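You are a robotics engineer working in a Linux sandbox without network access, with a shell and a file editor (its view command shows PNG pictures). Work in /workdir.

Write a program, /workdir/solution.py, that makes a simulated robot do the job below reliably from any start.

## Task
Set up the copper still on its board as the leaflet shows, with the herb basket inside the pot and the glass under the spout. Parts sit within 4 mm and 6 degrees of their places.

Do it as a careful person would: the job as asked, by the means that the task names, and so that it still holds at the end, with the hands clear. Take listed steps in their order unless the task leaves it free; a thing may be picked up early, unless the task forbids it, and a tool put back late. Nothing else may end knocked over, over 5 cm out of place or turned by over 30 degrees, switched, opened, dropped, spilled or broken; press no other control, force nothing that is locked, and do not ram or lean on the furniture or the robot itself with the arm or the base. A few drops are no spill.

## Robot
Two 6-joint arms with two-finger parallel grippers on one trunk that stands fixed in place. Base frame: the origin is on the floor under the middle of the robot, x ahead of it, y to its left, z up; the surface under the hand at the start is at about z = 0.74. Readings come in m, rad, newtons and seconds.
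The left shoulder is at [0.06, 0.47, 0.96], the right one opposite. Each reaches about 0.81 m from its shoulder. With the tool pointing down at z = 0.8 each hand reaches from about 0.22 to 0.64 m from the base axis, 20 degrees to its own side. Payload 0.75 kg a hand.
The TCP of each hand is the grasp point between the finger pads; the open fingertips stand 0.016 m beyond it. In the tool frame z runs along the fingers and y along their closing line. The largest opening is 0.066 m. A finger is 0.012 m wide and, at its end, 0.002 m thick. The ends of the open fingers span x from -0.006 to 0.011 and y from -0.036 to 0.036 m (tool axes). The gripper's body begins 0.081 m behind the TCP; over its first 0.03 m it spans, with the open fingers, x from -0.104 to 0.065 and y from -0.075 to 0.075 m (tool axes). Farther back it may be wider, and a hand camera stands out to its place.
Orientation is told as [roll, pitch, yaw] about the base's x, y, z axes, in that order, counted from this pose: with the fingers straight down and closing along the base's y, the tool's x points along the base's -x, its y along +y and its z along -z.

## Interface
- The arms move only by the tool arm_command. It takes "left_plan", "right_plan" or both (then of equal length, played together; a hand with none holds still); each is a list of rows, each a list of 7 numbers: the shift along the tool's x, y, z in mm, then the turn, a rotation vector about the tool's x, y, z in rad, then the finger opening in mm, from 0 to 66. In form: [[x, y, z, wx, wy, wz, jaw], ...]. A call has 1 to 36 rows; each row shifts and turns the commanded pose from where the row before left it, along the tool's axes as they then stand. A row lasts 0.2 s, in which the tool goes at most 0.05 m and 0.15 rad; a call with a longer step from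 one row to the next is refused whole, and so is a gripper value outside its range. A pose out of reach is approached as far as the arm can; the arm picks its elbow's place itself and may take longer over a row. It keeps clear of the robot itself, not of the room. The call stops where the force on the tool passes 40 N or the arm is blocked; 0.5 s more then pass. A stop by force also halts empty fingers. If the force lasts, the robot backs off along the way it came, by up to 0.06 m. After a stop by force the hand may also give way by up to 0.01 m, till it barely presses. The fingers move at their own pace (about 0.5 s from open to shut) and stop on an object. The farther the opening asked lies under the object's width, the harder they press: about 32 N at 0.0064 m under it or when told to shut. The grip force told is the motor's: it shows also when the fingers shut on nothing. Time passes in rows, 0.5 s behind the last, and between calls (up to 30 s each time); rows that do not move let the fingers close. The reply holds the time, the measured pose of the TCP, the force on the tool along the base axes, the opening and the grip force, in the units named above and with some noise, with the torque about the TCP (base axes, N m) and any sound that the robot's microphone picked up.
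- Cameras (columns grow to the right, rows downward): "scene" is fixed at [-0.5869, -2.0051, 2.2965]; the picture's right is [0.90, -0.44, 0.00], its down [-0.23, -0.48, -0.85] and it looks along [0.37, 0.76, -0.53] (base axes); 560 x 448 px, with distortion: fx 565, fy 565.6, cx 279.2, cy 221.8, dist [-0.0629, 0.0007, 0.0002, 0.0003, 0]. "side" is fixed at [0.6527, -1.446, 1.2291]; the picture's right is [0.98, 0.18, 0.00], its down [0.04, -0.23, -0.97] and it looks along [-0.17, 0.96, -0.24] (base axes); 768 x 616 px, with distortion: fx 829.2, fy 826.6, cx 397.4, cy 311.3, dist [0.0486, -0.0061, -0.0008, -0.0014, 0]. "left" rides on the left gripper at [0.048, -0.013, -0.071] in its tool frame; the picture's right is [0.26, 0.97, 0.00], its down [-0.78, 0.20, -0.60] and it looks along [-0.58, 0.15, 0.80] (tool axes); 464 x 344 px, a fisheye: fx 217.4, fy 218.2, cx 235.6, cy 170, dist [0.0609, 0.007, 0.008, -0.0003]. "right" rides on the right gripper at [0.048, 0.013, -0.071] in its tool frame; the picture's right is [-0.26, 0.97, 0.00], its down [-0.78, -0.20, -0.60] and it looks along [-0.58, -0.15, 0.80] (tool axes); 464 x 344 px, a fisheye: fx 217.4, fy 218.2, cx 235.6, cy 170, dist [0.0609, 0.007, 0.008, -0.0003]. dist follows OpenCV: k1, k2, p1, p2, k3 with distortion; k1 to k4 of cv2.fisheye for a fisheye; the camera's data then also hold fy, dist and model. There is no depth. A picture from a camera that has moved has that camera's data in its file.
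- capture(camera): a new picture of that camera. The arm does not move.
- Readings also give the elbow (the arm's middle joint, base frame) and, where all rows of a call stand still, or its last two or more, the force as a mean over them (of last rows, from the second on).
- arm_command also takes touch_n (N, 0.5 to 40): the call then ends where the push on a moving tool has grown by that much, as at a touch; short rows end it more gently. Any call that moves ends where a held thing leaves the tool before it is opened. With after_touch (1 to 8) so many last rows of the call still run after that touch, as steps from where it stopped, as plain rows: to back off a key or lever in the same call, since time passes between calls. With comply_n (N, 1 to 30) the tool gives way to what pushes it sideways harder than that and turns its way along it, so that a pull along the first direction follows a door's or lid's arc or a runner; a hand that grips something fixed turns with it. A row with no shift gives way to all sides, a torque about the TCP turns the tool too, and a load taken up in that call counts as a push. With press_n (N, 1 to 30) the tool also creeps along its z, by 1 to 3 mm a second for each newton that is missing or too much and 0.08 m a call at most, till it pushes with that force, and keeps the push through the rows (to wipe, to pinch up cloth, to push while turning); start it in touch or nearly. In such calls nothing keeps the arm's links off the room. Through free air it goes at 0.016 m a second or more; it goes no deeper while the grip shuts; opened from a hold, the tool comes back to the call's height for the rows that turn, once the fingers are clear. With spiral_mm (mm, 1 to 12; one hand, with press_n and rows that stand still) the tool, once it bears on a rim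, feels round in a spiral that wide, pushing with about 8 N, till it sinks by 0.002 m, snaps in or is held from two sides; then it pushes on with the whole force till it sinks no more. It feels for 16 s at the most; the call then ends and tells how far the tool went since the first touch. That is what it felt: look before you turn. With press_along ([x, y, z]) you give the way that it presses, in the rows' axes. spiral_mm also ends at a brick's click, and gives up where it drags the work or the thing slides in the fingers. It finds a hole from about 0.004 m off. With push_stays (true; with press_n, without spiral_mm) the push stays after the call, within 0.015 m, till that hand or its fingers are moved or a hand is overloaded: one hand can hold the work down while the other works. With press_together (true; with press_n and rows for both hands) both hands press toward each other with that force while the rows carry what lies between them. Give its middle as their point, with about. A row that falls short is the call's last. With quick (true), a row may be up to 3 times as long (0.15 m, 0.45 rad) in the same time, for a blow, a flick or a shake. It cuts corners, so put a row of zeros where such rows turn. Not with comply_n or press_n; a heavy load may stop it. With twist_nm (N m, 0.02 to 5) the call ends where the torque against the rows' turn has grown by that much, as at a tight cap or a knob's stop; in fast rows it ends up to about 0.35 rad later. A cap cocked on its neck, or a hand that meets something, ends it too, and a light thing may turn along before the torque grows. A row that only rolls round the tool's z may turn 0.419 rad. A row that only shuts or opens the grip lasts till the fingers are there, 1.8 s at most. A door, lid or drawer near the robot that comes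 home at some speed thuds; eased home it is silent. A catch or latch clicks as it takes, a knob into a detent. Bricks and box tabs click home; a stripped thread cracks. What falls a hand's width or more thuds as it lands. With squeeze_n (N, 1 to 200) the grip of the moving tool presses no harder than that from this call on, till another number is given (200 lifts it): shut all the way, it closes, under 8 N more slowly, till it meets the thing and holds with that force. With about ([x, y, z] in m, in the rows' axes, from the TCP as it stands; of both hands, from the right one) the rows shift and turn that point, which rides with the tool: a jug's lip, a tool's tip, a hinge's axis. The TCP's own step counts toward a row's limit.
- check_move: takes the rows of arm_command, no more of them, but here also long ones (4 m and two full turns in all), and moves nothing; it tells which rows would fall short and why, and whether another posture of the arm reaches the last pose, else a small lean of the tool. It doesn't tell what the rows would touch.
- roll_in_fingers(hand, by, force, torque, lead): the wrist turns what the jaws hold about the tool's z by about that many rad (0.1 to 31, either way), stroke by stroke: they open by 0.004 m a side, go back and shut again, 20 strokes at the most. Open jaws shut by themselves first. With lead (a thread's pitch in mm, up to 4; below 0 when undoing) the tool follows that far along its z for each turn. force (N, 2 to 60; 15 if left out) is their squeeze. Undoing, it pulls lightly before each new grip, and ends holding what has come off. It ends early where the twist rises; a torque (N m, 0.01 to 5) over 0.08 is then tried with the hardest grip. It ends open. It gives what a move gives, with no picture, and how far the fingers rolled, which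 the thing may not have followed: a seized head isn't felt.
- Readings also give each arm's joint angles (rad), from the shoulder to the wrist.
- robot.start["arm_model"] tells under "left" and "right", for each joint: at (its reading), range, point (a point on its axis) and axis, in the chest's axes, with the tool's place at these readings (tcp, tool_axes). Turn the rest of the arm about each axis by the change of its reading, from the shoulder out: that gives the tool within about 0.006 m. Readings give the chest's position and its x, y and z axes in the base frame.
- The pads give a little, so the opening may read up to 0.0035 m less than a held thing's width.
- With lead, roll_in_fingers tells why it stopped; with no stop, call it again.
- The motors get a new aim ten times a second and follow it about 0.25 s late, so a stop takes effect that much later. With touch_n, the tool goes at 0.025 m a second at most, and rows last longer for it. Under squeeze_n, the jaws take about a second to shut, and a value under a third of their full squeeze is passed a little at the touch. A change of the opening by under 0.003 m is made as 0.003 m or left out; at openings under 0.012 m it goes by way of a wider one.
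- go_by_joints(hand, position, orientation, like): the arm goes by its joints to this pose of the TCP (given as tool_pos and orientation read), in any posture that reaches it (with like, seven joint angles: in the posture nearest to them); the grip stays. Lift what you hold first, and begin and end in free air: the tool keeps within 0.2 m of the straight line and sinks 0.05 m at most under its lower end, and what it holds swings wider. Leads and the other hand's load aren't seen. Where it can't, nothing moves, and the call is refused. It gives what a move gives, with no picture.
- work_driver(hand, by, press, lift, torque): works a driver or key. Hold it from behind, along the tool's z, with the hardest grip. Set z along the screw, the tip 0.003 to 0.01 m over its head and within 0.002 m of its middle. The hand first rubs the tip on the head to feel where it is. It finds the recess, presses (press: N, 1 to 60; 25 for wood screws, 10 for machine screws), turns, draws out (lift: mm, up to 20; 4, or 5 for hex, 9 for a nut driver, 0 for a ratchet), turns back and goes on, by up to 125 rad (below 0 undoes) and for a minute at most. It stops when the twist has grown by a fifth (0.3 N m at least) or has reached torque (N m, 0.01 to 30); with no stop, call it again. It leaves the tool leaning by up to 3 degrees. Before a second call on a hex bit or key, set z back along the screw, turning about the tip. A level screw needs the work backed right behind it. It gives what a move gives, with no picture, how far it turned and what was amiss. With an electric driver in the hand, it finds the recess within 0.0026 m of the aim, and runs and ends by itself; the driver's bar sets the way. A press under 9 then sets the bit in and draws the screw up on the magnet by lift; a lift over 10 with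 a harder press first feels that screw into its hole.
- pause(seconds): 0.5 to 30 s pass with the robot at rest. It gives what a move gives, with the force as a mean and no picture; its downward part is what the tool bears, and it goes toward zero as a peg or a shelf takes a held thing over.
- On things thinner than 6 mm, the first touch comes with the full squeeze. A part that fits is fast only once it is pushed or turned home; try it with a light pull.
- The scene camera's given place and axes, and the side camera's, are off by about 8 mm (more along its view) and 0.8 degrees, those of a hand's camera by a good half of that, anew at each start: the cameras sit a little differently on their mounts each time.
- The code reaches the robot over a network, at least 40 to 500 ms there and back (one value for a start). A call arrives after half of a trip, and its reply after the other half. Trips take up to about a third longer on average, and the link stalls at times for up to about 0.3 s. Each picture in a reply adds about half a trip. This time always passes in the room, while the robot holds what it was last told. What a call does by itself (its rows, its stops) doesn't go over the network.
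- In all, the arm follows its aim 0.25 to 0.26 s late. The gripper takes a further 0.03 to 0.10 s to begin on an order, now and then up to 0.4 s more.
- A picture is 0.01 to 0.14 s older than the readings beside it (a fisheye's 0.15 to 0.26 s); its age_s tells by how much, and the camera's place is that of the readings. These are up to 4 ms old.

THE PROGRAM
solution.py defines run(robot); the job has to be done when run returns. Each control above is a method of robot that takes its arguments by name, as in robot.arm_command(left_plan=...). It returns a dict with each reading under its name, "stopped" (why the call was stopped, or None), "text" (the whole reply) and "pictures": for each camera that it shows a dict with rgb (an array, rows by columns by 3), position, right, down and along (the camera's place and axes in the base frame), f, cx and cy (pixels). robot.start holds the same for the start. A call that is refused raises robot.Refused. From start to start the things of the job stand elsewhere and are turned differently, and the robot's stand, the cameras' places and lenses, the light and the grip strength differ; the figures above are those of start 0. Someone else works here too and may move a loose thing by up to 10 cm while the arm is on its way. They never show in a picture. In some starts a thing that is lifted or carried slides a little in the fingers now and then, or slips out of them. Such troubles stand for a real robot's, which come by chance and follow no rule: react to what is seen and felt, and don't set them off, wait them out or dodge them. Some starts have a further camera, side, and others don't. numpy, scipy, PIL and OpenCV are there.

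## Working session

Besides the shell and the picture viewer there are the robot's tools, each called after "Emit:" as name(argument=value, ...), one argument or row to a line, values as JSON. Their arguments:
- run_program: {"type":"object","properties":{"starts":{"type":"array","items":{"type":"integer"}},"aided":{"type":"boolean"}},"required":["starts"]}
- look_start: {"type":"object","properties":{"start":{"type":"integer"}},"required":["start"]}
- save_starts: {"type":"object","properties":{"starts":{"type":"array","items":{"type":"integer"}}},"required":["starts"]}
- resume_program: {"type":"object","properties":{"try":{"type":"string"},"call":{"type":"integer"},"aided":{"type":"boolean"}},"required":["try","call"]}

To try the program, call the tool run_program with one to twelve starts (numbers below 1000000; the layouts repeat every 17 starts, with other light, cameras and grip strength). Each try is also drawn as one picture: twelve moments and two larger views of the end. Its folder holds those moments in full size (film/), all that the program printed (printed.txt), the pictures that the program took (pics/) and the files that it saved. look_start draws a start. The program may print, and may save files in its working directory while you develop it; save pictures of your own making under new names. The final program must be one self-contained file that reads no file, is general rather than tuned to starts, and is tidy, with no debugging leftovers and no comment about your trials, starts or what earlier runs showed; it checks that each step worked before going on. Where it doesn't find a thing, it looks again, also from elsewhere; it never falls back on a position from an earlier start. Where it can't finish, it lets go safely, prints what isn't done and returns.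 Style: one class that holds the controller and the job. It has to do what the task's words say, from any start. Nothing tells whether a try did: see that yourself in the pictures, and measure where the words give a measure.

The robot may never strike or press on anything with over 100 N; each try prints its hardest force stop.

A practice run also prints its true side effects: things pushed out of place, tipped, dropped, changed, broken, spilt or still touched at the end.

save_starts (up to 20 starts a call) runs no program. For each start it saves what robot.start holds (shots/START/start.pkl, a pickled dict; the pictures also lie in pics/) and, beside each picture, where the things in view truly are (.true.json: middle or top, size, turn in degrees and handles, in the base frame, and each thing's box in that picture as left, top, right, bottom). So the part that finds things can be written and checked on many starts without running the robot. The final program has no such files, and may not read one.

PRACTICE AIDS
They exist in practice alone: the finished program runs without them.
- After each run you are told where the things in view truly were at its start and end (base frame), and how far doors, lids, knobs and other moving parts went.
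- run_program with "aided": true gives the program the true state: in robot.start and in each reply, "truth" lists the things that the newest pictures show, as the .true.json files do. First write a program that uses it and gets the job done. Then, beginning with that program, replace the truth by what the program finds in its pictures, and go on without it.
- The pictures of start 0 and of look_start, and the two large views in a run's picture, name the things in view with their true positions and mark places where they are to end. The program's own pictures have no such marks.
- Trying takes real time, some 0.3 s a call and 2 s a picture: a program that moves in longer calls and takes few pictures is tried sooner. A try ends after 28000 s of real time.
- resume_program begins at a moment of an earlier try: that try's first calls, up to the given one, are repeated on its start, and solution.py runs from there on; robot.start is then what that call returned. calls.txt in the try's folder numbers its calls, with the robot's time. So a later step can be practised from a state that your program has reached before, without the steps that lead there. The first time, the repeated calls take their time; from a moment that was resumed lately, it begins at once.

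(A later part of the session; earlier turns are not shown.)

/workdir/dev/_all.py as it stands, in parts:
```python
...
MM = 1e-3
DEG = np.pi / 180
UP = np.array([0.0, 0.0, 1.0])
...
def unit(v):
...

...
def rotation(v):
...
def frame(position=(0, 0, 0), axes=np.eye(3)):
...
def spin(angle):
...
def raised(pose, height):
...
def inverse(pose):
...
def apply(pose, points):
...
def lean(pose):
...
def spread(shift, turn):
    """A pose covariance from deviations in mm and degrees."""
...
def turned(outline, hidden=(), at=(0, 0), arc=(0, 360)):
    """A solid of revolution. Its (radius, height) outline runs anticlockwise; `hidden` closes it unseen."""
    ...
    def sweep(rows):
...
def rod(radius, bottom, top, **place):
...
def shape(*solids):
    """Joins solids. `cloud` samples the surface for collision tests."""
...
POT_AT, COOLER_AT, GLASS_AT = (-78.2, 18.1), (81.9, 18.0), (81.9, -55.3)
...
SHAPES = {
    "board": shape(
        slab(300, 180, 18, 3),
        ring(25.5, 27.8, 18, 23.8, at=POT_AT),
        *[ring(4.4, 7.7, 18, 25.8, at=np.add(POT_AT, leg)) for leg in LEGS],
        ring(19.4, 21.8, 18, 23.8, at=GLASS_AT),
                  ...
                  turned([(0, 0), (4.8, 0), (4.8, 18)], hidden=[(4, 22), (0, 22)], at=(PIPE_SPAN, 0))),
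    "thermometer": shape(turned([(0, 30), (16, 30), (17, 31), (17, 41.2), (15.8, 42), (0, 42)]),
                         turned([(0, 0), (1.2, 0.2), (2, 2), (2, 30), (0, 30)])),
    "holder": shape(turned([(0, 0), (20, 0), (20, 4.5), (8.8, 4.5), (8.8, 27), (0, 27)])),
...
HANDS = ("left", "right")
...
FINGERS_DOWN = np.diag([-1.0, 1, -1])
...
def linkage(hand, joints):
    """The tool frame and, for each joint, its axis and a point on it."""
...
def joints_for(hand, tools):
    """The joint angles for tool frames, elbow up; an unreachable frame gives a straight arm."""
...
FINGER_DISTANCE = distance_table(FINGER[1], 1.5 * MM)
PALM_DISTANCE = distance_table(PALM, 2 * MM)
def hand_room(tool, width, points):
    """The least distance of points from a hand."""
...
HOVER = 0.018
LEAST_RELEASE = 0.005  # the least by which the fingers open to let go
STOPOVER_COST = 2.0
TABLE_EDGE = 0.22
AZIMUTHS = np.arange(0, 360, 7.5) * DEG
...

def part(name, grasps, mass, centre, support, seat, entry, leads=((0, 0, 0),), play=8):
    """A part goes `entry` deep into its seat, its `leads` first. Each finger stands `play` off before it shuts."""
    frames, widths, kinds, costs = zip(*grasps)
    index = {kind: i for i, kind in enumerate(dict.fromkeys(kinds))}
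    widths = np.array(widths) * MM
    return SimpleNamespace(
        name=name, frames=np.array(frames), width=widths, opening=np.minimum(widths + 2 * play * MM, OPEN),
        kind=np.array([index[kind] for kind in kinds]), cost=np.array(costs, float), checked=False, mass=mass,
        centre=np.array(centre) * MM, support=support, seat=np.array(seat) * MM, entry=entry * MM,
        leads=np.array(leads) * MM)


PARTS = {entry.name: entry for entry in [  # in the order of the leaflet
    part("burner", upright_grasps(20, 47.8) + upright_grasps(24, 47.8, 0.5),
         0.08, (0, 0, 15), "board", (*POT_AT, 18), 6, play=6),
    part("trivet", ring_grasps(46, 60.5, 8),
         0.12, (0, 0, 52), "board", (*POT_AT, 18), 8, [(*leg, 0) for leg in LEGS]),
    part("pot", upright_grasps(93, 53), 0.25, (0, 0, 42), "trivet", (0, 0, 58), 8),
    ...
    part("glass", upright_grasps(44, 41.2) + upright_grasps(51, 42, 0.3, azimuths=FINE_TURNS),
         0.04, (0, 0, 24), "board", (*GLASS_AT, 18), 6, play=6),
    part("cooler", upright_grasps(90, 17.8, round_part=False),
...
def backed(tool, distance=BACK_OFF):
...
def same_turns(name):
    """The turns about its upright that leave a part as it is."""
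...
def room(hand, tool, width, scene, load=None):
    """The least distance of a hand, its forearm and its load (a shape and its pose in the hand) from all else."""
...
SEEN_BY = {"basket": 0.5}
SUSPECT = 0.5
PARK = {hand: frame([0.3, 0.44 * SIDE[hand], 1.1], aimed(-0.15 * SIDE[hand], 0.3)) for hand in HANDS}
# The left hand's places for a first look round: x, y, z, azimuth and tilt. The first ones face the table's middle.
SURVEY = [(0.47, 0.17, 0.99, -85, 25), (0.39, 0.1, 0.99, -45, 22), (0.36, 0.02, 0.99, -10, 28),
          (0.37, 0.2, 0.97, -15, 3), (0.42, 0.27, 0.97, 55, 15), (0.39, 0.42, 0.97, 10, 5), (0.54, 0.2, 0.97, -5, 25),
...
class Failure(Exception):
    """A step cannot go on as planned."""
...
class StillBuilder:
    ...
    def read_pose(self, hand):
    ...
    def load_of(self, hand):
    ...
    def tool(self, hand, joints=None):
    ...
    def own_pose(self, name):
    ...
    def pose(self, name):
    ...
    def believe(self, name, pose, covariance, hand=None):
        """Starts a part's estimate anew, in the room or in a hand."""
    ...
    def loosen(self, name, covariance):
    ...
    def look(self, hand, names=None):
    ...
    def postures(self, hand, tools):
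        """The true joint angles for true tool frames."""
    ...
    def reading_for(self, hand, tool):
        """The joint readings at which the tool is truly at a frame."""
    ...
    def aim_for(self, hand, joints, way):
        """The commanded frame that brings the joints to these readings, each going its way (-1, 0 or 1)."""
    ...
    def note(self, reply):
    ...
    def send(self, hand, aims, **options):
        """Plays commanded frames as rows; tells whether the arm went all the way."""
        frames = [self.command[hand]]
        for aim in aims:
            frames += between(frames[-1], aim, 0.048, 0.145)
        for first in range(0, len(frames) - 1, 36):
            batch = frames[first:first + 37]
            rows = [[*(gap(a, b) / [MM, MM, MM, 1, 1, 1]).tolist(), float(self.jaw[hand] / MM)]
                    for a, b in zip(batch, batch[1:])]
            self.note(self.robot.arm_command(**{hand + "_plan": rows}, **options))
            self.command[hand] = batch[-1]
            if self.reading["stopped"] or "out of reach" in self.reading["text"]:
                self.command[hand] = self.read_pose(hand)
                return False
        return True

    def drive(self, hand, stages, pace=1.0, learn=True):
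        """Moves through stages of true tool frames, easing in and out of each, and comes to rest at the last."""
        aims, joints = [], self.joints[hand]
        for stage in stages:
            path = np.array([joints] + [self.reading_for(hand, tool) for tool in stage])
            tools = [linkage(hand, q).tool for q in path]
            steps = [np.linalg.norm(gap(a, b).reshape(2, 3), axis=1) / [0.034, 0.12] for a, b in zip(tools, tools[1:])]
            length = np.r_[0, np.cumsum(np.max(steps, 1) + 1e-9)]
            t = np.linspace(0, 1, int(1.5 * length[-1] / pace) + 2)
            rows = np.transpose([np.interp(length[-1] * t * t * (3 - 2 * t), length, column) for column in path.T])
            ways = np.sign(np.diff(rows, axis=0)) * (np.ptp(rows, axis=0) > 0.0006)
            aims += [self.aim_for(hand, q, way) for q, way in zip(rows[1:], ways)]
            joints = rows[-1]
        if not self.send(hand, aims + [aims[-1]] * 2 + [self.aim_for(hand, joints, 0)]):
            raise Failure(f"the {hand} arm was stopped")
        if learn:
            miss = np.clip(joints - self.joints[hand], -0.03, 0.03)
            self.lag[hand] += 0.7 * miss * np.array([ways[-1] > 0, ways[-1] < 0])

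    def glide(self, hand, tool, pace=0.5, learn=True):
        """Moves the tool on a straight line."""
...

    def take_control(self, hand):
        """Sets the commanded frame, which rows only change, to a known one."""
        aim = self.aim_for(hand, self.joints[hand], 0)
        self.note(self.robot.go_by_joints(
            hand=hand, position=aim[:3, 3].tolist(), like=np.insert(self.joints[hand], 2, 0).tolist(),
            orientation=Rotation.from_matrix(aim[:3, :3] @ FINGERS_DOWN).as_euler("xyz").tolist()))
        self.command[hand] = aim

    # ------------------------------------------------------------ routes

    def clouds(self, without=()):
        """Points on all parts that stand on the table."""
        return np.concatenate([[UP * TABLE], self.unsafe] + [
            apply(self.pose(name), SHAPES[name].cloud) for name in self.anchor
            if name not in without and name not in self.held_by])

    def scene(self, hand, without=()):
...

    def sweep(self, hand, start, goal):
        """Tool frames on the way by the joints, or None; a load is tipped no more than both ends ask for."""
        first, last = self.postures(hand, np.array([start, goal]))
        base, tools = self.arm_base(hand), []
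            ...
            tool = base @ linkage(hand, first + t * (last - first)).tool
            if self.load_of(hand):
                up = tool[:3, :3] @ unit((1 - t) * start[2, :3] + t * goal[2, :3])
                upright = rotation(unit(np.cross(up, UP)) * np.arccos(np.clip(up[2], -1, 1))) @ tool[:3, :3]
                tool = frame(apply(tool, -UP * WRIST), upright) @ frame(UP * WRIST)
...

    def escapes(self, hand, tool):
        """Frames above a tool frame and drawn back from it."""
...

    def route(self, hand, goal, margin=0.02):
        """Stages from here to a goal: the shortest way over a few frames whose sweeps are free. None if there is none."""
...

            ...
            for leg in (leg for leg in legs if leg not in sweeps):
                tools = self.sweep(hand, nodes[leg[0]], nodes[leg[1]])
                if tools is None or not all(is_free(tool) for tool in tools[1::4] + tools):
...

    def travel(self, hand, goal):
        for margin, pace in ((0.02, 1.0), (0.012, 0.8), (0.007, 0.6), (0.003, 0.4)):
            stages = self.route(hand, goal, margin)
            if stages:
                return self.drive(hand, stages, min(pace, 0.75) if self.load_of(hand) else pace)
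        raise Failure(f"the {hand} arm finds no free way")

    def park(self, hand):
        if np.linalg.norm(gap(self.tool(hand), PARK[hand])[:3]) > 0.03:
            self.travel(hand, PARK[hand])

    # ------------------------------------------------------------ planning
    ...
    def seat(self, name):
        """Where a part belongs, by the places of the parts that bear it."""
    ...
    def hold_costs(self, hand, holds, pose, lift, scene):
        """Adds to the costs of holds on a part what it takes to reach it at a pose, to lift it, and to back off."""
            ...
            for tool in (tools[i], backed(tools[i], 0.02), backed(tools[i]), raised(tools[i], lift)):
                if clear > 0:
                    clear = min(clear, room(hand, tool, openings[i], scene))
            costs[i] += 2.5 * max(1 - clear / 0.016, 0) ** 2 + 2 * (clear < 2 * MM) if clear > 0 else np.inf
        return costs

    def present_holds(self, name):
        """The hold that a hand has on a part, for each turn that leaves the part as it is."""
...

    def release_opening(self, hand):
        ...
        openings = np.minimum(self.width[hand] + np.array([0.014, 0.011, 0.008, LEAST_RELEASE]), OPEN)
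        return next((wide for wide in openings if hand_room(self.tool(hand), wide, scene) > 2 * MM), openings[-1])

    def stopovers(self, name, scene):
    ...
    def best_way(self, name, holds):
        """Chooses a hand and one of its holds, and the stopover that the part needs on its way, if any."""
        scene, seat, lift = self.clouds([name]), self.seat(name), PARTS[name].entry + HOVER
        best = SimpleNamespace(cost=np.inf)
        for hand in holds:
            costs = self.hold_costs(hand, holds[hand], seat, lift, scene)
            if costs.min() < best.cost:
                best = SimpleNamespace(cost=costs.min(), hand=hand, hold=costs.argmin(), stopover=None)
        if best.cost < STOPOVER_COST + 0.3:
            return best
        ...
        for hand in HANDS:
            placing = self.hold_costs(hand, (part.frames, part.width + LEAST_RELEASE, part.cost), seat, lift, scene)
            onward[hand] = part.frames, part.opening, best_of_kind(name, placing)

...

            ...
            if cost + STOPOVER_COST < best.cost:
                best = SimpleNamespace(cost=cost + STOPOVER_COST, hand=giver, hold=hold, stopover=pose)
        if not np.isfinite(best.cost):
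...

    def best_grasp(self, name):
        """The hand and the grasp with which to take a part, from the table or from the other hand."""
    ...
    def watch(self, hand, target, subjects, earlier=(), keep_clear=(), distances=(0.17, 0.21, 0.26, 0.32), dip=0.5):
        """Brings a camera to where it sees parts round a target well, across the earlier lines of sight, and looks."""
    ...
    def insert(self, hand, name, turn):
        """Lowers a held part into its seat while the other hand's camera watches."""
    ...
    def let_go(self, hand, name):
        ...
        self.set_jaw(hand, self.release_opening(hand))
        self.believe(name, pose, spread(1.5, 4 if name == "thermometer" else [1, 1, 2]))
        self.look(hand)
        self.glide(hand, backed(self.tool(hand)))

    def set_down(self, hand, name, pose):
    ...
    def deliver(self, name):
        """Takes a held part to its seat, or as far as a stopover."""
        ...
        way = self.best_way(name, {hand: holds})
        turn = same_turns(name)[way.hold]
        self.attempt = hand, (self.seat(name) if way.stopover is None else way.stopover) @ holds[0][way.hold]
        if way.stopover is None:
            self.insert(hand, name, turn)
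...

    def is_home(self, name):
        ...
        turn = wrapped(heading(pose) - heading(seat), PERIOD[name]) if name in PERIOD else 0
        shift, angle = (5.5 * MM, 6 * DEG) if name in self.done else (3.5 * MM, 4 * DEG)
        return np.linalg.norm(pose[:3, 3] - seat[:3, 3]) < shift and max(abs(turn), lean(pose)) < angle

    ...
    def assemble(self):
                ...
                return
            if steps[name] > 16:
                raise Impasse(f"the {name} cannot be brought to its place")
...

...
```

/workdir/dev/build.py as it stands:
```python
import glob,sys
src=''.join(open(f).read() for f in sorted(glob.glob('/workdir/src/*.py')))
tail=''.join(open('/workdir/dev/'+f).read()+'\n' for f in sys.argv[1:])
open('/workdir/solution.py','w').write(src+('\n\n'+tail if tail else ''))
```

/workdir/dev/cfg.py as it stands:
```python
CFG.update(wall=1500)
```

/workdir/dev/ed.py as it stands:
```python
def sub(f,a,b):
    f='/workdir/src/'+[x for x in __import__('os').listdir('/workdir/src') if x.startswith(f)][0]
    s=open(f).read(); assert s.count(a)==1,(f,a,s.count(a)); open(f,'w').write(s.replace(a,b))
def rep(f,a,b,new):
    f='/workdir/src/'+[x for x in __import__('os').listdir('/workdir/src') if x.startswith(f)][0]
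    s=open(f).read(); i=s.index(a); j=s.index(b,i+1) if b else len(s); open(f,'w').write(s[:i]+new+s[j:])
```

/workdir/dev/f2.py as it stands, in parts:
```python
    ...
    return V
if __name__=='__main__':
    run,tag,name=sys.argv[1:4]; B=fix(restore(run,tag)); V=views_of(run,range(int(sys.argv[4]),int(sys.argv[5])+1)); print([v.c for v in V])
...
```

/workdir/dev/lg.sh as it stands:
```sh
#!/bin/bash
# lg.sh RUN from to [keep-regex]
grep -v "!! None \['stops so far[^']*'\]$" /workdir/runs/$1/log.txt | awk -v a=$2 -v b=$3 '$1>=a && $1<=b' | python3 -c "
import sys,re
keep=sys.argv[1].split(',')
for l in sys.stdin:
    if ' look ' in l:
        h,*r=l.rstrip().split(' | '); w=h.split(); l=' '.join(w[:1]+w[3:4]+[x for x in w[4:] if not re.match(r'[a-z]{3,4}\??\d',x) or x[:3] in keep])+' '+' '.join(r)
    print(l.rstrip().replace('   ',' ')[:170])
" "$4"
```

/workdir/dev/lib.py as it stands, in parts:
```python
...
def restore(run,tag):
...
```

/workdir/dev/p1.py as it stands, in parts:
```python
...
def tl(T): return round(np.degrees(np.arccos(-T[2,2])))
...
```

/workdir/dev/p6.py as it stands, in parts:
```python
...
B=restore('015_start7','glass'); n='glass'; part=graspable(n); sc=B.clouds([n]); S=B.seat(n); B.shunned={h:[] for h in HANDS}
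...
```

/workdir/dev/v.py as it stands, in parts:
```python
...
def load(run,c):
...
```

```bash
cd /workdir; export OMP_NUM_THREADS=1 OPENBLAS_NUM_THREADS=1; cat >> dev/p6.py <<'E'
for ang,d in ((8,225),(12,225),(12,180),(12,270),(16,225)):
    way=np.array([np.cos(d*DEG),np.sin(d*DEG),0]); L=frame(way*.018,rotation(np.cross(UP,way)*ang*DEG))@frame(-way*.018)
    h='right'; c=B.hold_costs(h,(part.frames,part.width+LEAST_RELEASE,part.cost),S@L,.024,sc)
    for i in np.argsort(c)[:2]:
      T=S@L@part.frames[i]; local=apply(inverse(T),sc); beside=np.c_[local[:,0],np.abs(local[:,1])-.0235,local[:,2]]
      a,b=PALM_DISTANCE(local),FINGER_DISTANCE(beside)
      print(ang,d,'%.1f'%c[i],'palm %.1f'%(a.min()*1e3),local[a.argmin()]*1e3,sc[a.argmin()],'finger %.1f'%(b.min()*1e3),local[b.argmin()]*1e3,sc[b.argmin()])
E
python dev/p6.py | tail -10
```

```text
8 225 4.1 palm 2.0 [-10.28 -73.8  -78.38] [ 0.6  -0.09  0.84] finger 12.5 [-11.95 -70.71 -71.63] [ 0.6  -0.09  0.84]
8 225 5.9 palm 2.0 [  3.61 -77.08 -82.36] [ 0.61 -0.09  0.86] finger 12.0 [ 27.3  -71.09 -65.65] [ 0.6  -0.09  0.83]
12 225 3.8 palm 2.0 [-17.08 -77.7  -78.77] [ 0.6  -0.1   0.84] finger 11.0 [ -9.75 -69.1  -65.65] [ 0.6  -0.09  0.83]
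12 225 4.2 palm 2.0 [ -5.45 -77.7  -80.64] [ 0.6  -0.1   0.84] finger 11.0 [  0.1  -69.1  -66.68] [ 0.6  -0.09  0.83]
12 180 5.3 palm 2.0 [  2.75  77.89 -99.59] [0.5  0.03 0.85] finger 12.8 [ 30.62 -72.29 -62.43] [ 0.61 -0.09  0.83]
12 180 5.3 palm 2.0 [ 16.93  77.89 -98.69] [0.5  0.03 0.85] finger 13.0 [ 32.27 -73.37 -63.43] [ 0.61 -0.09  0.84]
12 270 4.4 palm 2.0 [  29.45   77.91 -101.21] [0.51 0.03 0.84] finger 8.0 [-18.49 -66.17 -69.19] [ 0.6  -0.09  0.84]
12 270 7.1 palm 2.0 [-29.21 -76.67 -80.47] [ 0.61 -0.1   0.87] finger 14.1 [-8.98 46.42 -1.08] [0.63 0.04 0.84]
16 225 3.2 palm 4.4 [ 70.16  18.56 -76.89] [ 0.54 -0.02  0.76] finger 8.0 [-25.14 -66.21 -62.75] [ 0.6  -0.09  0.84]
16 225 3.2 palm 4.0 [-13.42 -79.04 -78.11] [ 0.6  -0.11  0.84] finger 8.0 [-15.53 -66.21 -65.81] [ 0.6  -0.09  0.84]
```

```bash
cd /workdir/dev; export OMP_NUM_THREADS=1 OPENBLAS_NUM_THREADS=1; sed -i 's/grep -v "!! None \\\[.stops so far\[^.\]\*.\\\]\$"/grep -v "!! None"/' lg.sh; head -3 lg.sh; cat > e2.py <<'E'
from ed import *
sub('1_','''shape(turned([(0, 30), (16, 30), (17, 31), (17, 41.2), (15.8, 42), (0, 42)]),
                         turned([(0, 0), (1.2, 0.2), (2, 2), (2, 30), (0, 30)])),''','''shape(turned([(0, 29.7), (15.2, 29.7), (17, 32.2), (17, 40.6), (16, 42), (0, 42)]),
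                         rod(2.2, 0, 29.7)),''') if 0 else None
sub('2_','''shape(turned([(0, 30), (16, 30), (17, 31), (17, 41.2), (15.8, 42), (0, 42)]),
                         turned([(0, 0), (1.2, 0.2), (2, 2), (2, 30), (0, 30)])),''','''shape(turned([(0, 29.7), (15.2, 29.7), (17, 32.2), (17, 40.6), (16, 42), (0, 42)]),
                         rod(2.2, 0, 29.7)),''')
E
python e2.py; ./lg.sh 015_start5 410 450 pip; ./lg.sh 015_start3 590 612 the,hol; grep -n -B8 -A6 'no place' ../runs/015_start12/log.txt | cut -c1-150
```

```text
#!/bin/bash
# lg.sh RUN from to [keep-regex]
grep -v "!! None" /workdir/runs/$1/log.txt | awk -v a=$2 -v b=$3 '$1>=a && $1<=b' | python3 -c "
410 r pipe72 grip (52.0 0.1 116.6) w13.4 lean 2.1 true z788 tilt 1 d(-0.6 0.5 -0.6)
412 r pipe86 grip (51.2 0.2 116.6) w13.4 lean 0.7 true z883 tilt 2 d(1.6 4.1 2.9)
412 t790 PICK left pipe tilt 83 at (85.0 0.0 107.1) from (39.8 -7.2 88.6) q (1.3 0.6 1.6 -2.2 0.7 0.4)
415 l pipe87 grip (51.7 -0.2 117.4) w13.4 lean 1.8 true z884 tilt 2 d(3.4 5.0 3.5)
417 l pipe85 grip (51.8 -0.2 117.4) w13.4 lean 1.9 true z884 tilt 2 d(3.6 4.9 3.4)
419 l pipe87 grip (51.7 -0.2 117.4) w13.4 lean 1.9 true z884 tilt 2 d(3.7 4.9 3.4)
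424 l pipe90 grip (51.8 -0.2 117.4) w13.4 lean 1.9 true z885 tilt 2 d(4.0 4.7 2.5)
425 t815 jaw l 0 -> 12.1 F 31.2
426 t816 jaw r 27 -> 27.5 F 0.0
428 l pipe81 grip (85.0 1.3 106.4) w12.1 lean 1.0 true z886 tilt 2 d(1.3 3.2 -1.0)
429 t824 INSERT left pipe
429 t824 FAIL in insert Failure('the left arm finds no free way')
429 t824 FAIL in advance Failure('the left arm finds no free way')
429 t824 RECOVER
430 t828 jaw l 0 -> 12.1 F 31.2
431 t830 jaw r 42 -> 41.4 F 0.1
431 t830 INSERT left pipe
431 t830 FAIL in insert Failure('the left arm finds no free way')
431 t830 FAIL in advance Failure('the left arm finds no free way')
431 t830 RECOVER
432 t834 jaw l 0 -> 12.1 F 31.0
433 t836 jaw r 55 -> 55.4 F 0.2
435 l pipe93 grip (84.8 1.6 106.2) w12.1 lean 0.8 true z960 tilt 0 d(2.1 4.5 0.2)
435 t842 PICK right pipe tilt 82 at (52.0 0.0 116.8) from (38.4 -5.4 96.0) q (0.5 0.4 1.6 1.4 1.6 -0.6)
437 r pipe79 grip (85.1 1.0 106.2) w12.1 lean 0.4 true z962 tilt 0 d(2.2 4.5 0.7)
439 r pipe77 grip (85.3 0.6 106.1) w12.1 lean 0.5 true z963 tilt 0 d(2.4 3.6 0.0)
441 r pipe82 grip (85.4 0.4 106.0) w12.1 lean 0.6 true z963 tilt 1 d(2.3 3.4 0.1)
443 r pipe83 grip (85.3 0.1 106.1) w12.1 lean 0.5 true z964 tilt 1 d(2.1 3.3 -0.6)
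444 t858 jaw r 0 -> 13.9 F 31.2
445 t860 jaw l 26 -> 26.2 F 0.1
447 r pipe80 grip (50.8 -0.7 116.3) w13.6 lean 3.0 true z966 tilt 3 d(-2.6 3.3 -4.1)
449 t871 INSERT right pipe
590 r seat (-0.5 0.5 -0.3) yaw 0.2 lean 0.5 true z920 tilt 0 d(3.8 5.1 -0.1)
591 l seat (-0.3 0.5 -0.2) yaw 0.2 lean 0.4 true z920 tilt 0 d(3.9 5.1 -0.0)
591 t1031 ===== thermometer wall 1061
591 t1031 PICK right thermometer tilt 45 at (0.0 0.0 36.5) from (47.0 -44.4 74.0) q (-0.3 0.7 1.7 0.7 1.3 -2.5)
593 t1047  drive r 2 err (-0.8 4.0 -8.8) 1.9deg F(-7.5 2.9 -3.5)
594 r ther70 hold89 lean 0.1 true z740 tilt 0 d(4.0 4.0 -0.0)
595 t1049  drive r 1 err (-0.3 6.6 2.3) 1.2deg F(-9.9 4.2 1.6)
596 r ther76 hold87 lean 0.1 true z740 tilt 0 d(4.1 4.0 -0.0)
599 r ther80 hold86 lean 0.1 true z740 tilt 0 d(4.2 4.1 -0.0)
604 t1059  MOVED thermometer (-4.0 10.0 -11.0) yaw -10.0 tilt 64
604 r ther?27 hold81 lean 0.1 true z729 tilt 64 d(8.2 -5.9 10.9)
605 r ther?41 hold80 lean 0.1 true z729 tilt 64 d(8.2 -5.9 10.9)
606 t1062  drive r 1 err (1.1 -1.7 -4.6) 0.3deg F(1.4 0.4 -4.0)
606 t1062 FAIL in pick Lost('the thermometer is not where it was')
606 t1062 FAIL in advance Lost('the thermometer is not where it was')
606 t1062 RECOVER
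607 t1063 jaw l 66 -> 65.7 F 0.1
608 t1065 jaw r 60 -> 60.3 F 0.0
609 t1068  drive r 1 err (-3.8 -4.7 -1.8) 0.8deg F(-1.7 -0.2 -2.2)
610 t1074  drive r 1 err (0.6 -7.4 0.2) 1.8deg F(-1.3 -2.4 -3.9)
610 t1074 LOSE thermometer
610 t1074 FIND_AGAIN thermometer
612 r
612 t1078 watch az 25 dip 57 d 0.25
221-364 t625   jaw r 0 -> 13.4 F 25.8
222-366 t627    MOVED rest (0.0 -3.0 0.0) yaw 0.0 tilt 0
223-366 t627  look r pipe91 rest75 | grip (51.4 2.1 115.9) w13.2 lean 1.9 | true z790 tilt 3 d(-3.6 -6.6 -2.7)
224-366 t627 INSERT right pipe
225-368 t634  look r pipe94 head82 pot94 | grip (51.3 2.4 115.7) w13.2 | seat (0.5 -1.9 36.8) yaw -0.5 lean 0.5 | true z956 tilt 1 d(-1.1 -4.6 0.8)
226-370 t640  look l pipe80 head78 cool77 | grip (52.2 0.9 116.0) w13.2 | seat (0.3 0.2 37.3) yaw 0.6 lean 0.5 | true z958 tilt 1 d(-1.4 -3.6 -0.6)
227-370 t640   watch az -86 dip 16 d 0.26
228-375 t646  look r pipe93 head83 pot94 | grip (52.2 1.1 116.0) w13.2 | seat (0.4 -1.3 24.3) yaw -0.2 lean 0.3 | true z945 tilt 1 d(-1.6 -3.2 -0.7)
229:375 t646   FAIL in watch Failure('the left camera finds no place to look from')
230:375 t646   FAIL in insert Failure('the left camera finds no place to look from')
231:375 t646   FAIL in advance Failure('the left camera finds no place to look from')
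232-375 t646 RECOVER
233-376 t648   jaw r 0 -> 13.2 F 26.2
234-377 t649   jaw l 66 -> 66.1 F 0.0
235-378 t655 INSERT right pipe
236-380 t656  look r pipe94 head79 pot94 | grip (52.0 1.5 115.9) w13.2 | seat (-0.8 -1.4 37.8) yaw -0.1 lean 0.1 | true z958 tilt 1 d(-1.8 -4.3 -0.2)
237-382 t662  look l pipe78 head74 cool84 | grip (52.4 1.1 115.9) w13.2 | seat (0.2 -0.0 39.6) yaw 0.1 lean 0.1 | true z959 tilt 1 d(-1.8 -2.9 0.6)
```

```bash
cd /workdir/dev; export OMP_NUM_THREADS=1 OPENBLAS_NUM_THREADS=1; sed -n 596,606p ../runs/015_start3/calls.txt | tr '\n' ';'; python v.py 015_start3 596:thermometer:25:3 599:thermometer:25:3 604n:thermometer:25:2
```

```text
596 1049.0 s capture;597 1051.0 s arm_command;598 1052.4 s arm_command;599 1052.6 s capture;600 1054.6 s arm_command;601 1056.0 s arm_command;602 1057.5 s arm_command;603 1059.0 s arm_command;604 1059.1 s capture;605 1059.4 s capture;606 1061.9 s arm_command;
```

View /workdir/dev/a.png

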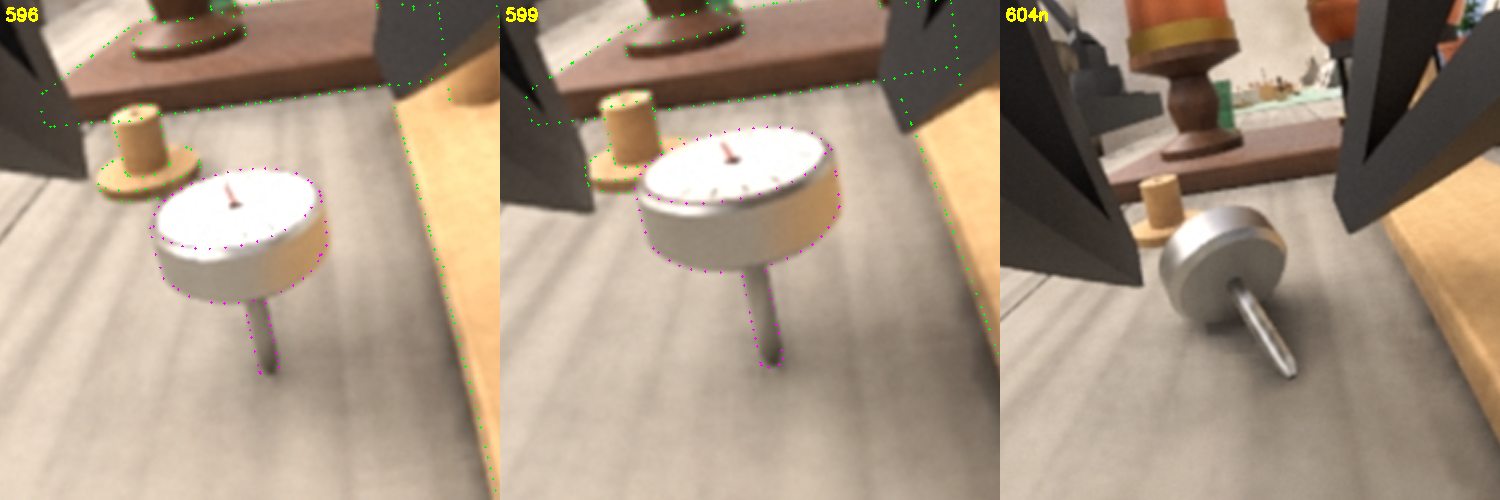

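```bash
cd /workdir/dev; export OMP_NUM_THREADS=1 OPENBLAS_NUM_THREADS=1; cat > e2.py <<'E'
from ed import *
sub('2_','''rod(2.2, 0, 29.7)),''','''turned([(0, 0), (1.2, 0), (2.2, 3.5), (2.2, 29.7), (0, 29.7)])),''')
E
python e2.py; cat > r2.py <<'E'
from lib import *
np.set_printoptions(precision=0,suppress=True,linewidth=190)
run=sys.argv[1]; a,b=int(sys.argv[2]),int(sys.argv[3])
for d in pickle.load(open(f'/workdir/runs/{run}/st/drives.pkl','rb')):
    if a<=d['n']<=b and 'q1' in d:
        h=d['hand']; e=(linkage(h,d['q1']).tool-linkage(h,d['want']).tool)[:3,3]
        print(d['n'],h[0],'move',(d['want']-d['q0'])*1e3,'miss',(d['want']-d['q1'])*1e3,'mm',e*1e3,'lag',d['lag'][0]*1e3,d['lag'][1]*1e3)
E
python r2.py 015_start3 585 606 | sed 's/\. / /g; s/\.\]/]/g; s/  */ /g'
```

```text
588 r move [ 5 -63 -62 -0 124 -1] miss [-2 0 1 2 3 -1] mm [0 1 1] lag [ 9 30 -8 -12 10 5] [ 7 28 -7 -13 13 6]
591 l move [ -449 -1272 969 -1373 682 1530] miss [ 0 -7 10 -1 -8 2] mm [ 1 -0 1] lag [-3 9 5 8 -5 -8] [ 0 4 -6 0 6 1]
592 r move [ -940 378 265 648 285 -2997] miss [ -6 -30 10 -7 -12 11] mm [-1 4 -9] lag [ 8 30 -8 -12 12 5] [ 7 28 -7 -13 13 6]
594 r move [ 43 37 119 27 -178 -59] miss [-12 -2 5 -8 -16 1] mm [-0 7 2] lag [ 8 9 -1 -17 4 5] [ 3 28 -7 -13 13 13]
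596 r move [ 22 12 56 18 -82 -17] miss [ 1 -3 14 -2 -13 4] mm [ 2 -1 3] lag [ -0 8 3 -22 4 5] [ 3 28 -7 -13 2 14]
597 r move [ 1 -3 13 -2 -13 4] miss [ 1 -3 5 -3 -6 6] mm [1 0 1] lag [ 1 6 12 -24 4 5] [ 3 28 -7 -13 -7 17]
599 r move [ 33 16 45 26 -64 -13] miss [-1 -5 -4 -4 5 6] mm [-1 1 -3] lag [ 1 6 16 -24 4 9] [ 3 26 -7 -15 -11 17]
600 r move [-1 -5 -5 -4 6 6] miss [-2 -4 12 -5 -5 10] mm [3 1 1] lag [ 0 2 13 -26 4 9] [ 3 26 -7 -15 -8 21]
601 r move [-2 -4 12 -5 -5 10] miss [-2 -6 1 1 -1 2] mm [-1 1 -2] lag [ 0 2 13 -26 0 17] [ 2 23 2 -19 -8 21]
602 r move [-2 -6 1 1 -1 2] miss [-2 -5 3 3 -1 2] mm [-0 0 -2] lag [ 0 2 13 -26 0 18] [ 0 19 2 -18 -8 21]
605 r move [-57 -40 -86 -42 140 38] miss [ 3 -17 13 0 -3 3] mm [ 1 -2 -5] lag [ 0 2 13 -24 0 19] [ -1 15 2 -18 -8 21]
```

```bash
cd /workdir/dev; export OMP_NUM_THREADS=1 OPENBLAS_NUM_THREADS=1; head -3 ../runs/015_start3/calls.txt; cat > r1.py <<'E'
from lib import *
def explain(B,hand,goal):
    scene=B.scene(hand); name=B.load_of(hand); load=name and (SHAPES[name],B.own_pose(name)); w=max(B.width[hand],B.jaw[hand]); start=B.tool(hand)
    print(' start',B.postures(hand,start),'%.0f'%(1e3*room(hand,start,w,scene,load)),'goal',B.postures(hand,goal),'%.0f'%(1e3*room(hand,goal,w,scene,load)),'esc',[round(1e3*room(hand,t,w,scene,load)) for t in B.escapes(hand,start)],[round(1e3*room(hand,t,w,scene,load)) for t in B.escapes(hand,goal)])
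    A=[start]+B.escapes(hand,start); G=[goal]+B.escapes(hand,goal)
    print(' ','|'.join(' '.join('x' if (t:=B.sweep(hand,a,g)) is None else '%.0f'%(1e3*min(room(hand,x,w,scene,load) for x in t[::2])) for g in G) for a in A))
class Stop(Exception): pass
if __name__=='__main__':
    B=restore('015_start5','c428'); B.joints['right']=joints_for('right',PARK['right'])
    def travel(h,g):
        if h=='left': explain(B,h,g); raise Stop
    B.travel=travel
    try: B.deliver('pipe')
    except Stop: pass
    B=restore('015_start12','c366'); d=pickle.load(open('/workdir/runs/015_start12/v/375.pkl','rb')); B.joints=d['joints']
    r=B.route; cnt=[0]
    def route(h,g,m=.02):
        x=r(h,g,m); print('route',x is not None); cnt[0]+=1
        if cnt[0]<3: explain(B,h,g)
        if x: raise Stop
    B.route=route; part=PARTS['pipe']; mouth=apply(raised(B.seat('pipe'),part.entry+.004),part.leads).mean(0); last=B.seat('pipe')@inverse(B.own_pose('pipe'))
    try: B.watch('left',mouth,['pipe','head','cooler'],[unit(np.array([np.cos(-86*DEG),np.sin(-86*DEG),-.28]))],[last,backed(last)])
    except (Stop,Failure) as e: print(repr(e))
E
python r1.py
```

```text
1 0.8 s go_by_joints
2 1.7 s go_by_joints
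3 6.8 s arm_command
 start [ 1.32  0.58  1.59 -2.23  0.69  0.41] 21 goal [0.53 0.59 1.3  1.72 0.84 2.34] 18 esc [30, 30, 30, 29, 30, 30, 30, 8, 30, -10] [30, 30, 30, 30, 30, 30, 30, 30]
  x x x x x x x x x|x x x x x x x x x|x x x x x x x x x|x x x x x x x x x|x x x x x x x x x|x x x x x x x x x|x x x x x x x x x|x x x x x x x x x|x x x x x x x x x|x x x x x x x x x|x x x x x x x x x
route True
 start [ 0.44  0.41  1.35  1.07  1.09 -1.51] 30 goal [ 1.56  0.43  1.75 -1.9   1.14  2.25] 30 esc [30, 30, 30, 30, 30, 30, 30, 30, 30, 30] [19, -3, 2, 18, 5, 30, 30, 30, 30, 30]
  -23 -21 -19 -19 -7 -19 -19 6 9 -12 -16|-27 -18 -19 -19 -18 -19 -2 -4 -2 -14 -17|-22 -20 -19 -13 -20 -15 -7 -4 -15 -4 -19|-35 -22 -13 -13 -13 -13 -7 0 -19 -6 -22|-14 -18 -19 -15 -16 -17 5 20 -2 5 -16|-20 -18 -14 -13 -17 -4 8 12 -4 21 -19|-19 -8 -13 -11 4 -0 8 30 4 30 -16|-11 -13 -13 -7 -6 -1 20 30 10 30 4|-4 -7 -12 -10 6 0 8 30 26 30 6|-2 2 -4 -7 19 2 20 30 30 30 22|-13 -17 -19 -19 -13 -16 -9 23 15 10 -3
Stop()
```

```bash
cd /workdir/dev; export OMP_NUM_THREADS=1 OPENBLAS_NUM_THREADS=1; cat > e2.py <<'E'
from ed import *
# stops
sub('6c','''                self.command[hand] = self.read_pose(hand)
                return False
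''','''                reply = self.reading
                self.take_control(hand)
                return reply["stopped"] or "out of reach"
''')
sub('6c','''"""Plays commanded frames as rows; tells whether the arm went all the way."""''','''"""Plays commanded frames as rows; tells why the arm did not go all the way, or None."""''')
sub('6c','''                return reply["stopped"] or "out of reach"
        return True
''','''                return why
        return None
''')
sub('6c','''            if self.reading["stopped"] or "out of reach" in self.reading["text"]:
                reply = self.reading
''','''            why = self.reading["stopped"] or "out of reach" in self.reading["text"] and "out of reach"
            if why:
''')
sub('6c','''        if not self.send(hand, aims + [aims[-1]] * 2 + [self.aim_for(hand, joints, 0)]):
            raise Failure(f"the {hand} arm was stopped")
''','''        why = self.send(hand, aims + [aims[-1]] * 2 + [self.aim_for(hand, joints, 0)])
        if why and "force" in why and pace > 0.25 and np.linalg.norm(self.reading[hand + "_force"]) < FRICTION:
            _, i, j = min((np.linalg.norm(self.reading_for(hand, tool) - self.joints[hand]), i, j)
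                          for i, stage in enumerate(stages) for j, tool in enumerate(stage))
            return self.drive(hand, [stages[i][j:], *stages[i + 1:]], pace / 2, learn)
        if why:
            raise Failure(f"the {hand} arm was stopped: {why}")
''')
sub('6c','''"""Moves through stages of true tool frames, easing in and out of each, and comes to rest at the last."""''',
'''"""Moves through stages of true tool frames, easing in and out of each, and comes to rest at the last.

        The joints' friction alone can set off a stop by force; if nothing presses then, the rest is done slower.
        """''')
rep('6c','    def take_control','    # ------------------------------------------------------------ routes','''    def take_control(self, hand):
        """Sets the commanded frame, which rows only change and a stop resets, to a known one."""
        aim = self.command[hand] = self.aim_for(hand, self.joints[hand], 0)
        with suppress(self.robot.Refused):
            self.note(self.robot.go_by_joints(
                hand=hand, position=aim[:3, 3].tolist(), like=np.insert(self.joints[hand], 2, 0).tolist(),
                orientation=Rotation.from_matrix(aim[:3, :3] @ FINGERS_DOWN).as_euler("xyz").tolist()))

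''')
sub('6a','SUSPECT = 0.5\n','SUSPECT = 0.5\nFRICTION = 22  # newtons that the force reading may show with nothing touched\nKEPT_UPRIGHT = ("burner", "basket")\n')
# tipped sweeps
sub('6c','''    def sweep(self, hand, start, goal):
        """Tool frames on the way by the joints, or None; a load is tipped no more than both ends ask for."""''','''    def sweep(self, hand, start, goal, level):
        """Tool frames on the way by the joints, or None. A `level` load is tipped no more than both ends ask for."""''')
sub('6c','''            if self.load_of(hand):
                up =''','''            if level:
                up =''')
sub('6c','def route(self, hand, goal, margin=0.02):','def route(self, hand, goal, margin=0.02, level=False):')
sub('6c','self.sweep(hand, nodes[leg[0]], nodes[leg[1]])','self.sweep(hand, nodes[leg[0]], nodes[leg[1]], level)')
rep('6c','    def travel','    def park','''    def travel(self, hand, goal):
        """Takes the widest free way to a goal, slower where it is narrow, and keeps a load level if it can."""
        name = self.load_of(hand)
        for level in [False] if not name else [True] if name in KEPT_UPRIGHT else [True, False]:
            for margin, pace in ((0.02, 0.75 if name else 1.0), (0.012, 0.75), (0.007, 0.6), (0.003, 0.4)):
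                stages = self.route(hand, goal, margin, level)
                if stages:
                    return self.drive(hand, stages, pace)
        raise Failure(f"the {hand} arm finds no free way")

''')
# leaning seats
sub('5_','''def part(name, grasps, mass, centre, support, seat, entry, leads=((0, 0, 0),), play=8):
    """A part goes `entry` deep into its seat, its `leads` first. Each finger stands `play` off before it shuts."""''','''def tippings(radius, angle):
    """A round foot tipped over its edge, in eight directions."""
    edge = frame([radius * MM, 0, 0])
    tipped = edge @ frame(axes=rotation([0, angle * DEG, 0])) @ inverse(edge)
    return [spin(way) @ tipped @ spin(-way) for way in np.arange(8) * np.pi / 4]


def part(name, grasps, mass, centre, support, seat, entry, leads=((0, 0, 0),), play=8, tips=()):
    """A part goes `entry` deep into its seat, its `leads` first. Each finger stands `play` off before it shuts.

    Where there is no room for the hand, it may be let go in one of the poses `tips`, from which it rights itself.
    """''')
sub('5_','leads=np.array(leads) * MM)','leads=np.array(leads) * MM, tips=[np.eye(4), *tips])')
sub('5_','''"board", (*GLASS_AT, 18), 6, play=6),''','''"board", (*GLASS_AT, 18), 6, play=6, tips=tippings(18, 8) + tippings(18, 13)),''')
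sub('6d','''    def present_holds''','''    def seat_costs(self, hand, name, holds, scene):
        """For each hold, what it takes to seat a part with it, and how the part is tipped for that."""
        costs = []
        for tip in PARTS[name].tips:
            if not costs or costs[0].min() > 3:
                costs.append(7 * lean(tip) + self.hold_costs(hand, holds, self.seat(name) @ tip,
                                                             PARTS[name].entry + HOVER, scene))
        return np.min(costs, 0), np.array(PARTS[name].tips)[np.argmin(costs, 0)]

    def present_holds''')
sub('6d','''        scene, seat, lift = self.clouds([name]), self.seat(name), PARTS[name].entry + HOVER
''','''        scene, seat = self.clouds([name]), self.seat(name)
''')
sub('6d','''            costs = self.hold_costs(hand, holds[hand], seat, lift, scene)
            if costs.min() < best.cost:
                best = SimpleNamespace(cost=costs.min(), hand=hand, hold=costs.argmin(), stopover=None)
''','''            costs, tips = self.seat_costs(hand, name, holds[hand], scene)
            hold = costs.argmin()
            if costs[hold] < best.cost:
                best = SimpleNamespace(cost=costs[hold], hand=hand, hold=hold, tip=tips[hold], stopover=None)
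''')
sub('6d','''self.hold_costs(hand, (part.frames, part.width + LEAST_RELEASE, part.cost), seat, lift, scene)''','''self.seat_costs(hand, name, (part.frames, part.width + LEAST_RELEASE, part.cost), scene)[0]''')
sub('6d','hold=hold, stopover=pose)','hold=hold, tip=np.eye(4), stopover=pose)')
sub('6e','''        turn = same_turns(name)[way.hold]
        self.attempt = hand, (self.seat(name) if way.stopover is None else way.stopover) @ holds[0][way.hold]
''','''        turn = way.tip @ same_turns(name)[way.hold]
        self.attempt = hand, (self.seat(name) if way.stopover is None else way.stopover) @ way.tip @ holds[0][way.hold]
''')
sub('6d','''                if clear > 0:
                    clear = min(clear, room(hand, tool, openings[i], scene))
            costs[i] += 2.5 * max(1 - clear / 0.016, 0) ** 2 + 2 * (clear < 2 * MM) if clear > 0 else np.inf
''','''                if clear > GRAZE:
                    clear = min(clear, room(hand, tool, openings[i], scene))
            costs[i] += 2.5 * max(1 - clear / 0.016, 0) ** 2 + 2 * (clear < 2 * MM) + 8 * (clear <= 0)
            if clear <= GRAZE:
                costs[i] = np.inf
''')
sub('5_','STOPOVER_COST = 2.0\n','GRAZE = -0.0025  # the shapes are generous, so this much overlap will do as a last resort\nSTOPOVER_COST = 2.0\n')
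sub('6d','''        return next((wide for wide in openings if hand_room(self.tool(hand), wide, scene) > 2 * MM), openings[-1])
''','''        rooms = [min(hand_room(self.tool(hand), wide, scene), 2.5 * MM) for wide in openings]
        return openings[np.argmax(rooms)]
''')
# thermometer's lean
sub('6e','''        self.believe(name, pose, spread(1.5, 4 if name == "thermometer" else [1, 1, 2]))
        self.look(hand)
        self.glide(hand, backed(self.tool(hand)))
''','''        unrest = spread(1.5, 4 if name == "thermometer" or lean(self.pose(name)) > 5 * DEG else [1, 1, 2])
        self.believe(name, pose, unrest)
        self.look(hand)
        self.glide(hand, backed(self.tool(hand)))
        self.loosen(name, unrest / 2)
''')
sub('6e','''            if steps[name] > 16:''','''            if steps[name] > 16 + 3 * (name in self.held_by):''')
sub('6e','(3.5 * MM, 4 * DEG)','(3.5 * MM, 3.5 * DEG)')
E
python e2.py; cd ..; python dev/p1.py 7; cat > dev/p6.py <<'E'
from p1 import *
B=restore('015_start7','glass'); n='glass'; B.shunned={h:[] for h in HANDS}; t=time.time()
h,_,i=B.best_grasp(n); G=PARTS[n].frames[i]; print(h,tl(B.pose(n)@G),time.time()-t)
B.width[h]=.041; B.believe(n,inverse(G),spread(1,1),h); w=B.best_way(n,{h:B.present_holds(n)}); print(w.cost,lean(w.tip)/DEG,w.tip[:3,2],w.stopover)
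E
python dev/p6.py
```

```text
7 34s burn l15:0.4 | triv l8:0.0 | pot l23:0.0 | bask l22:0.0 | head l45:0.0 | glas r68:4.2 | cool r0:2.3 @(0.32,-0.08,0.74) l60:0.1 | pipe r82:0.6 | ther r68:0.4
right 67 8.666894674301147
4.576014484820177 12.999999999999996 [-0.16 -0.16  0.97] None
```

```bash
cd /workdir; python dev/build.py tail_log.py; echo "CFG.update(wall=2400)" > dev/cfg.py; python -c "import ast;ast.parse(open('solution.py').read())"
```

```text
(no output)
```

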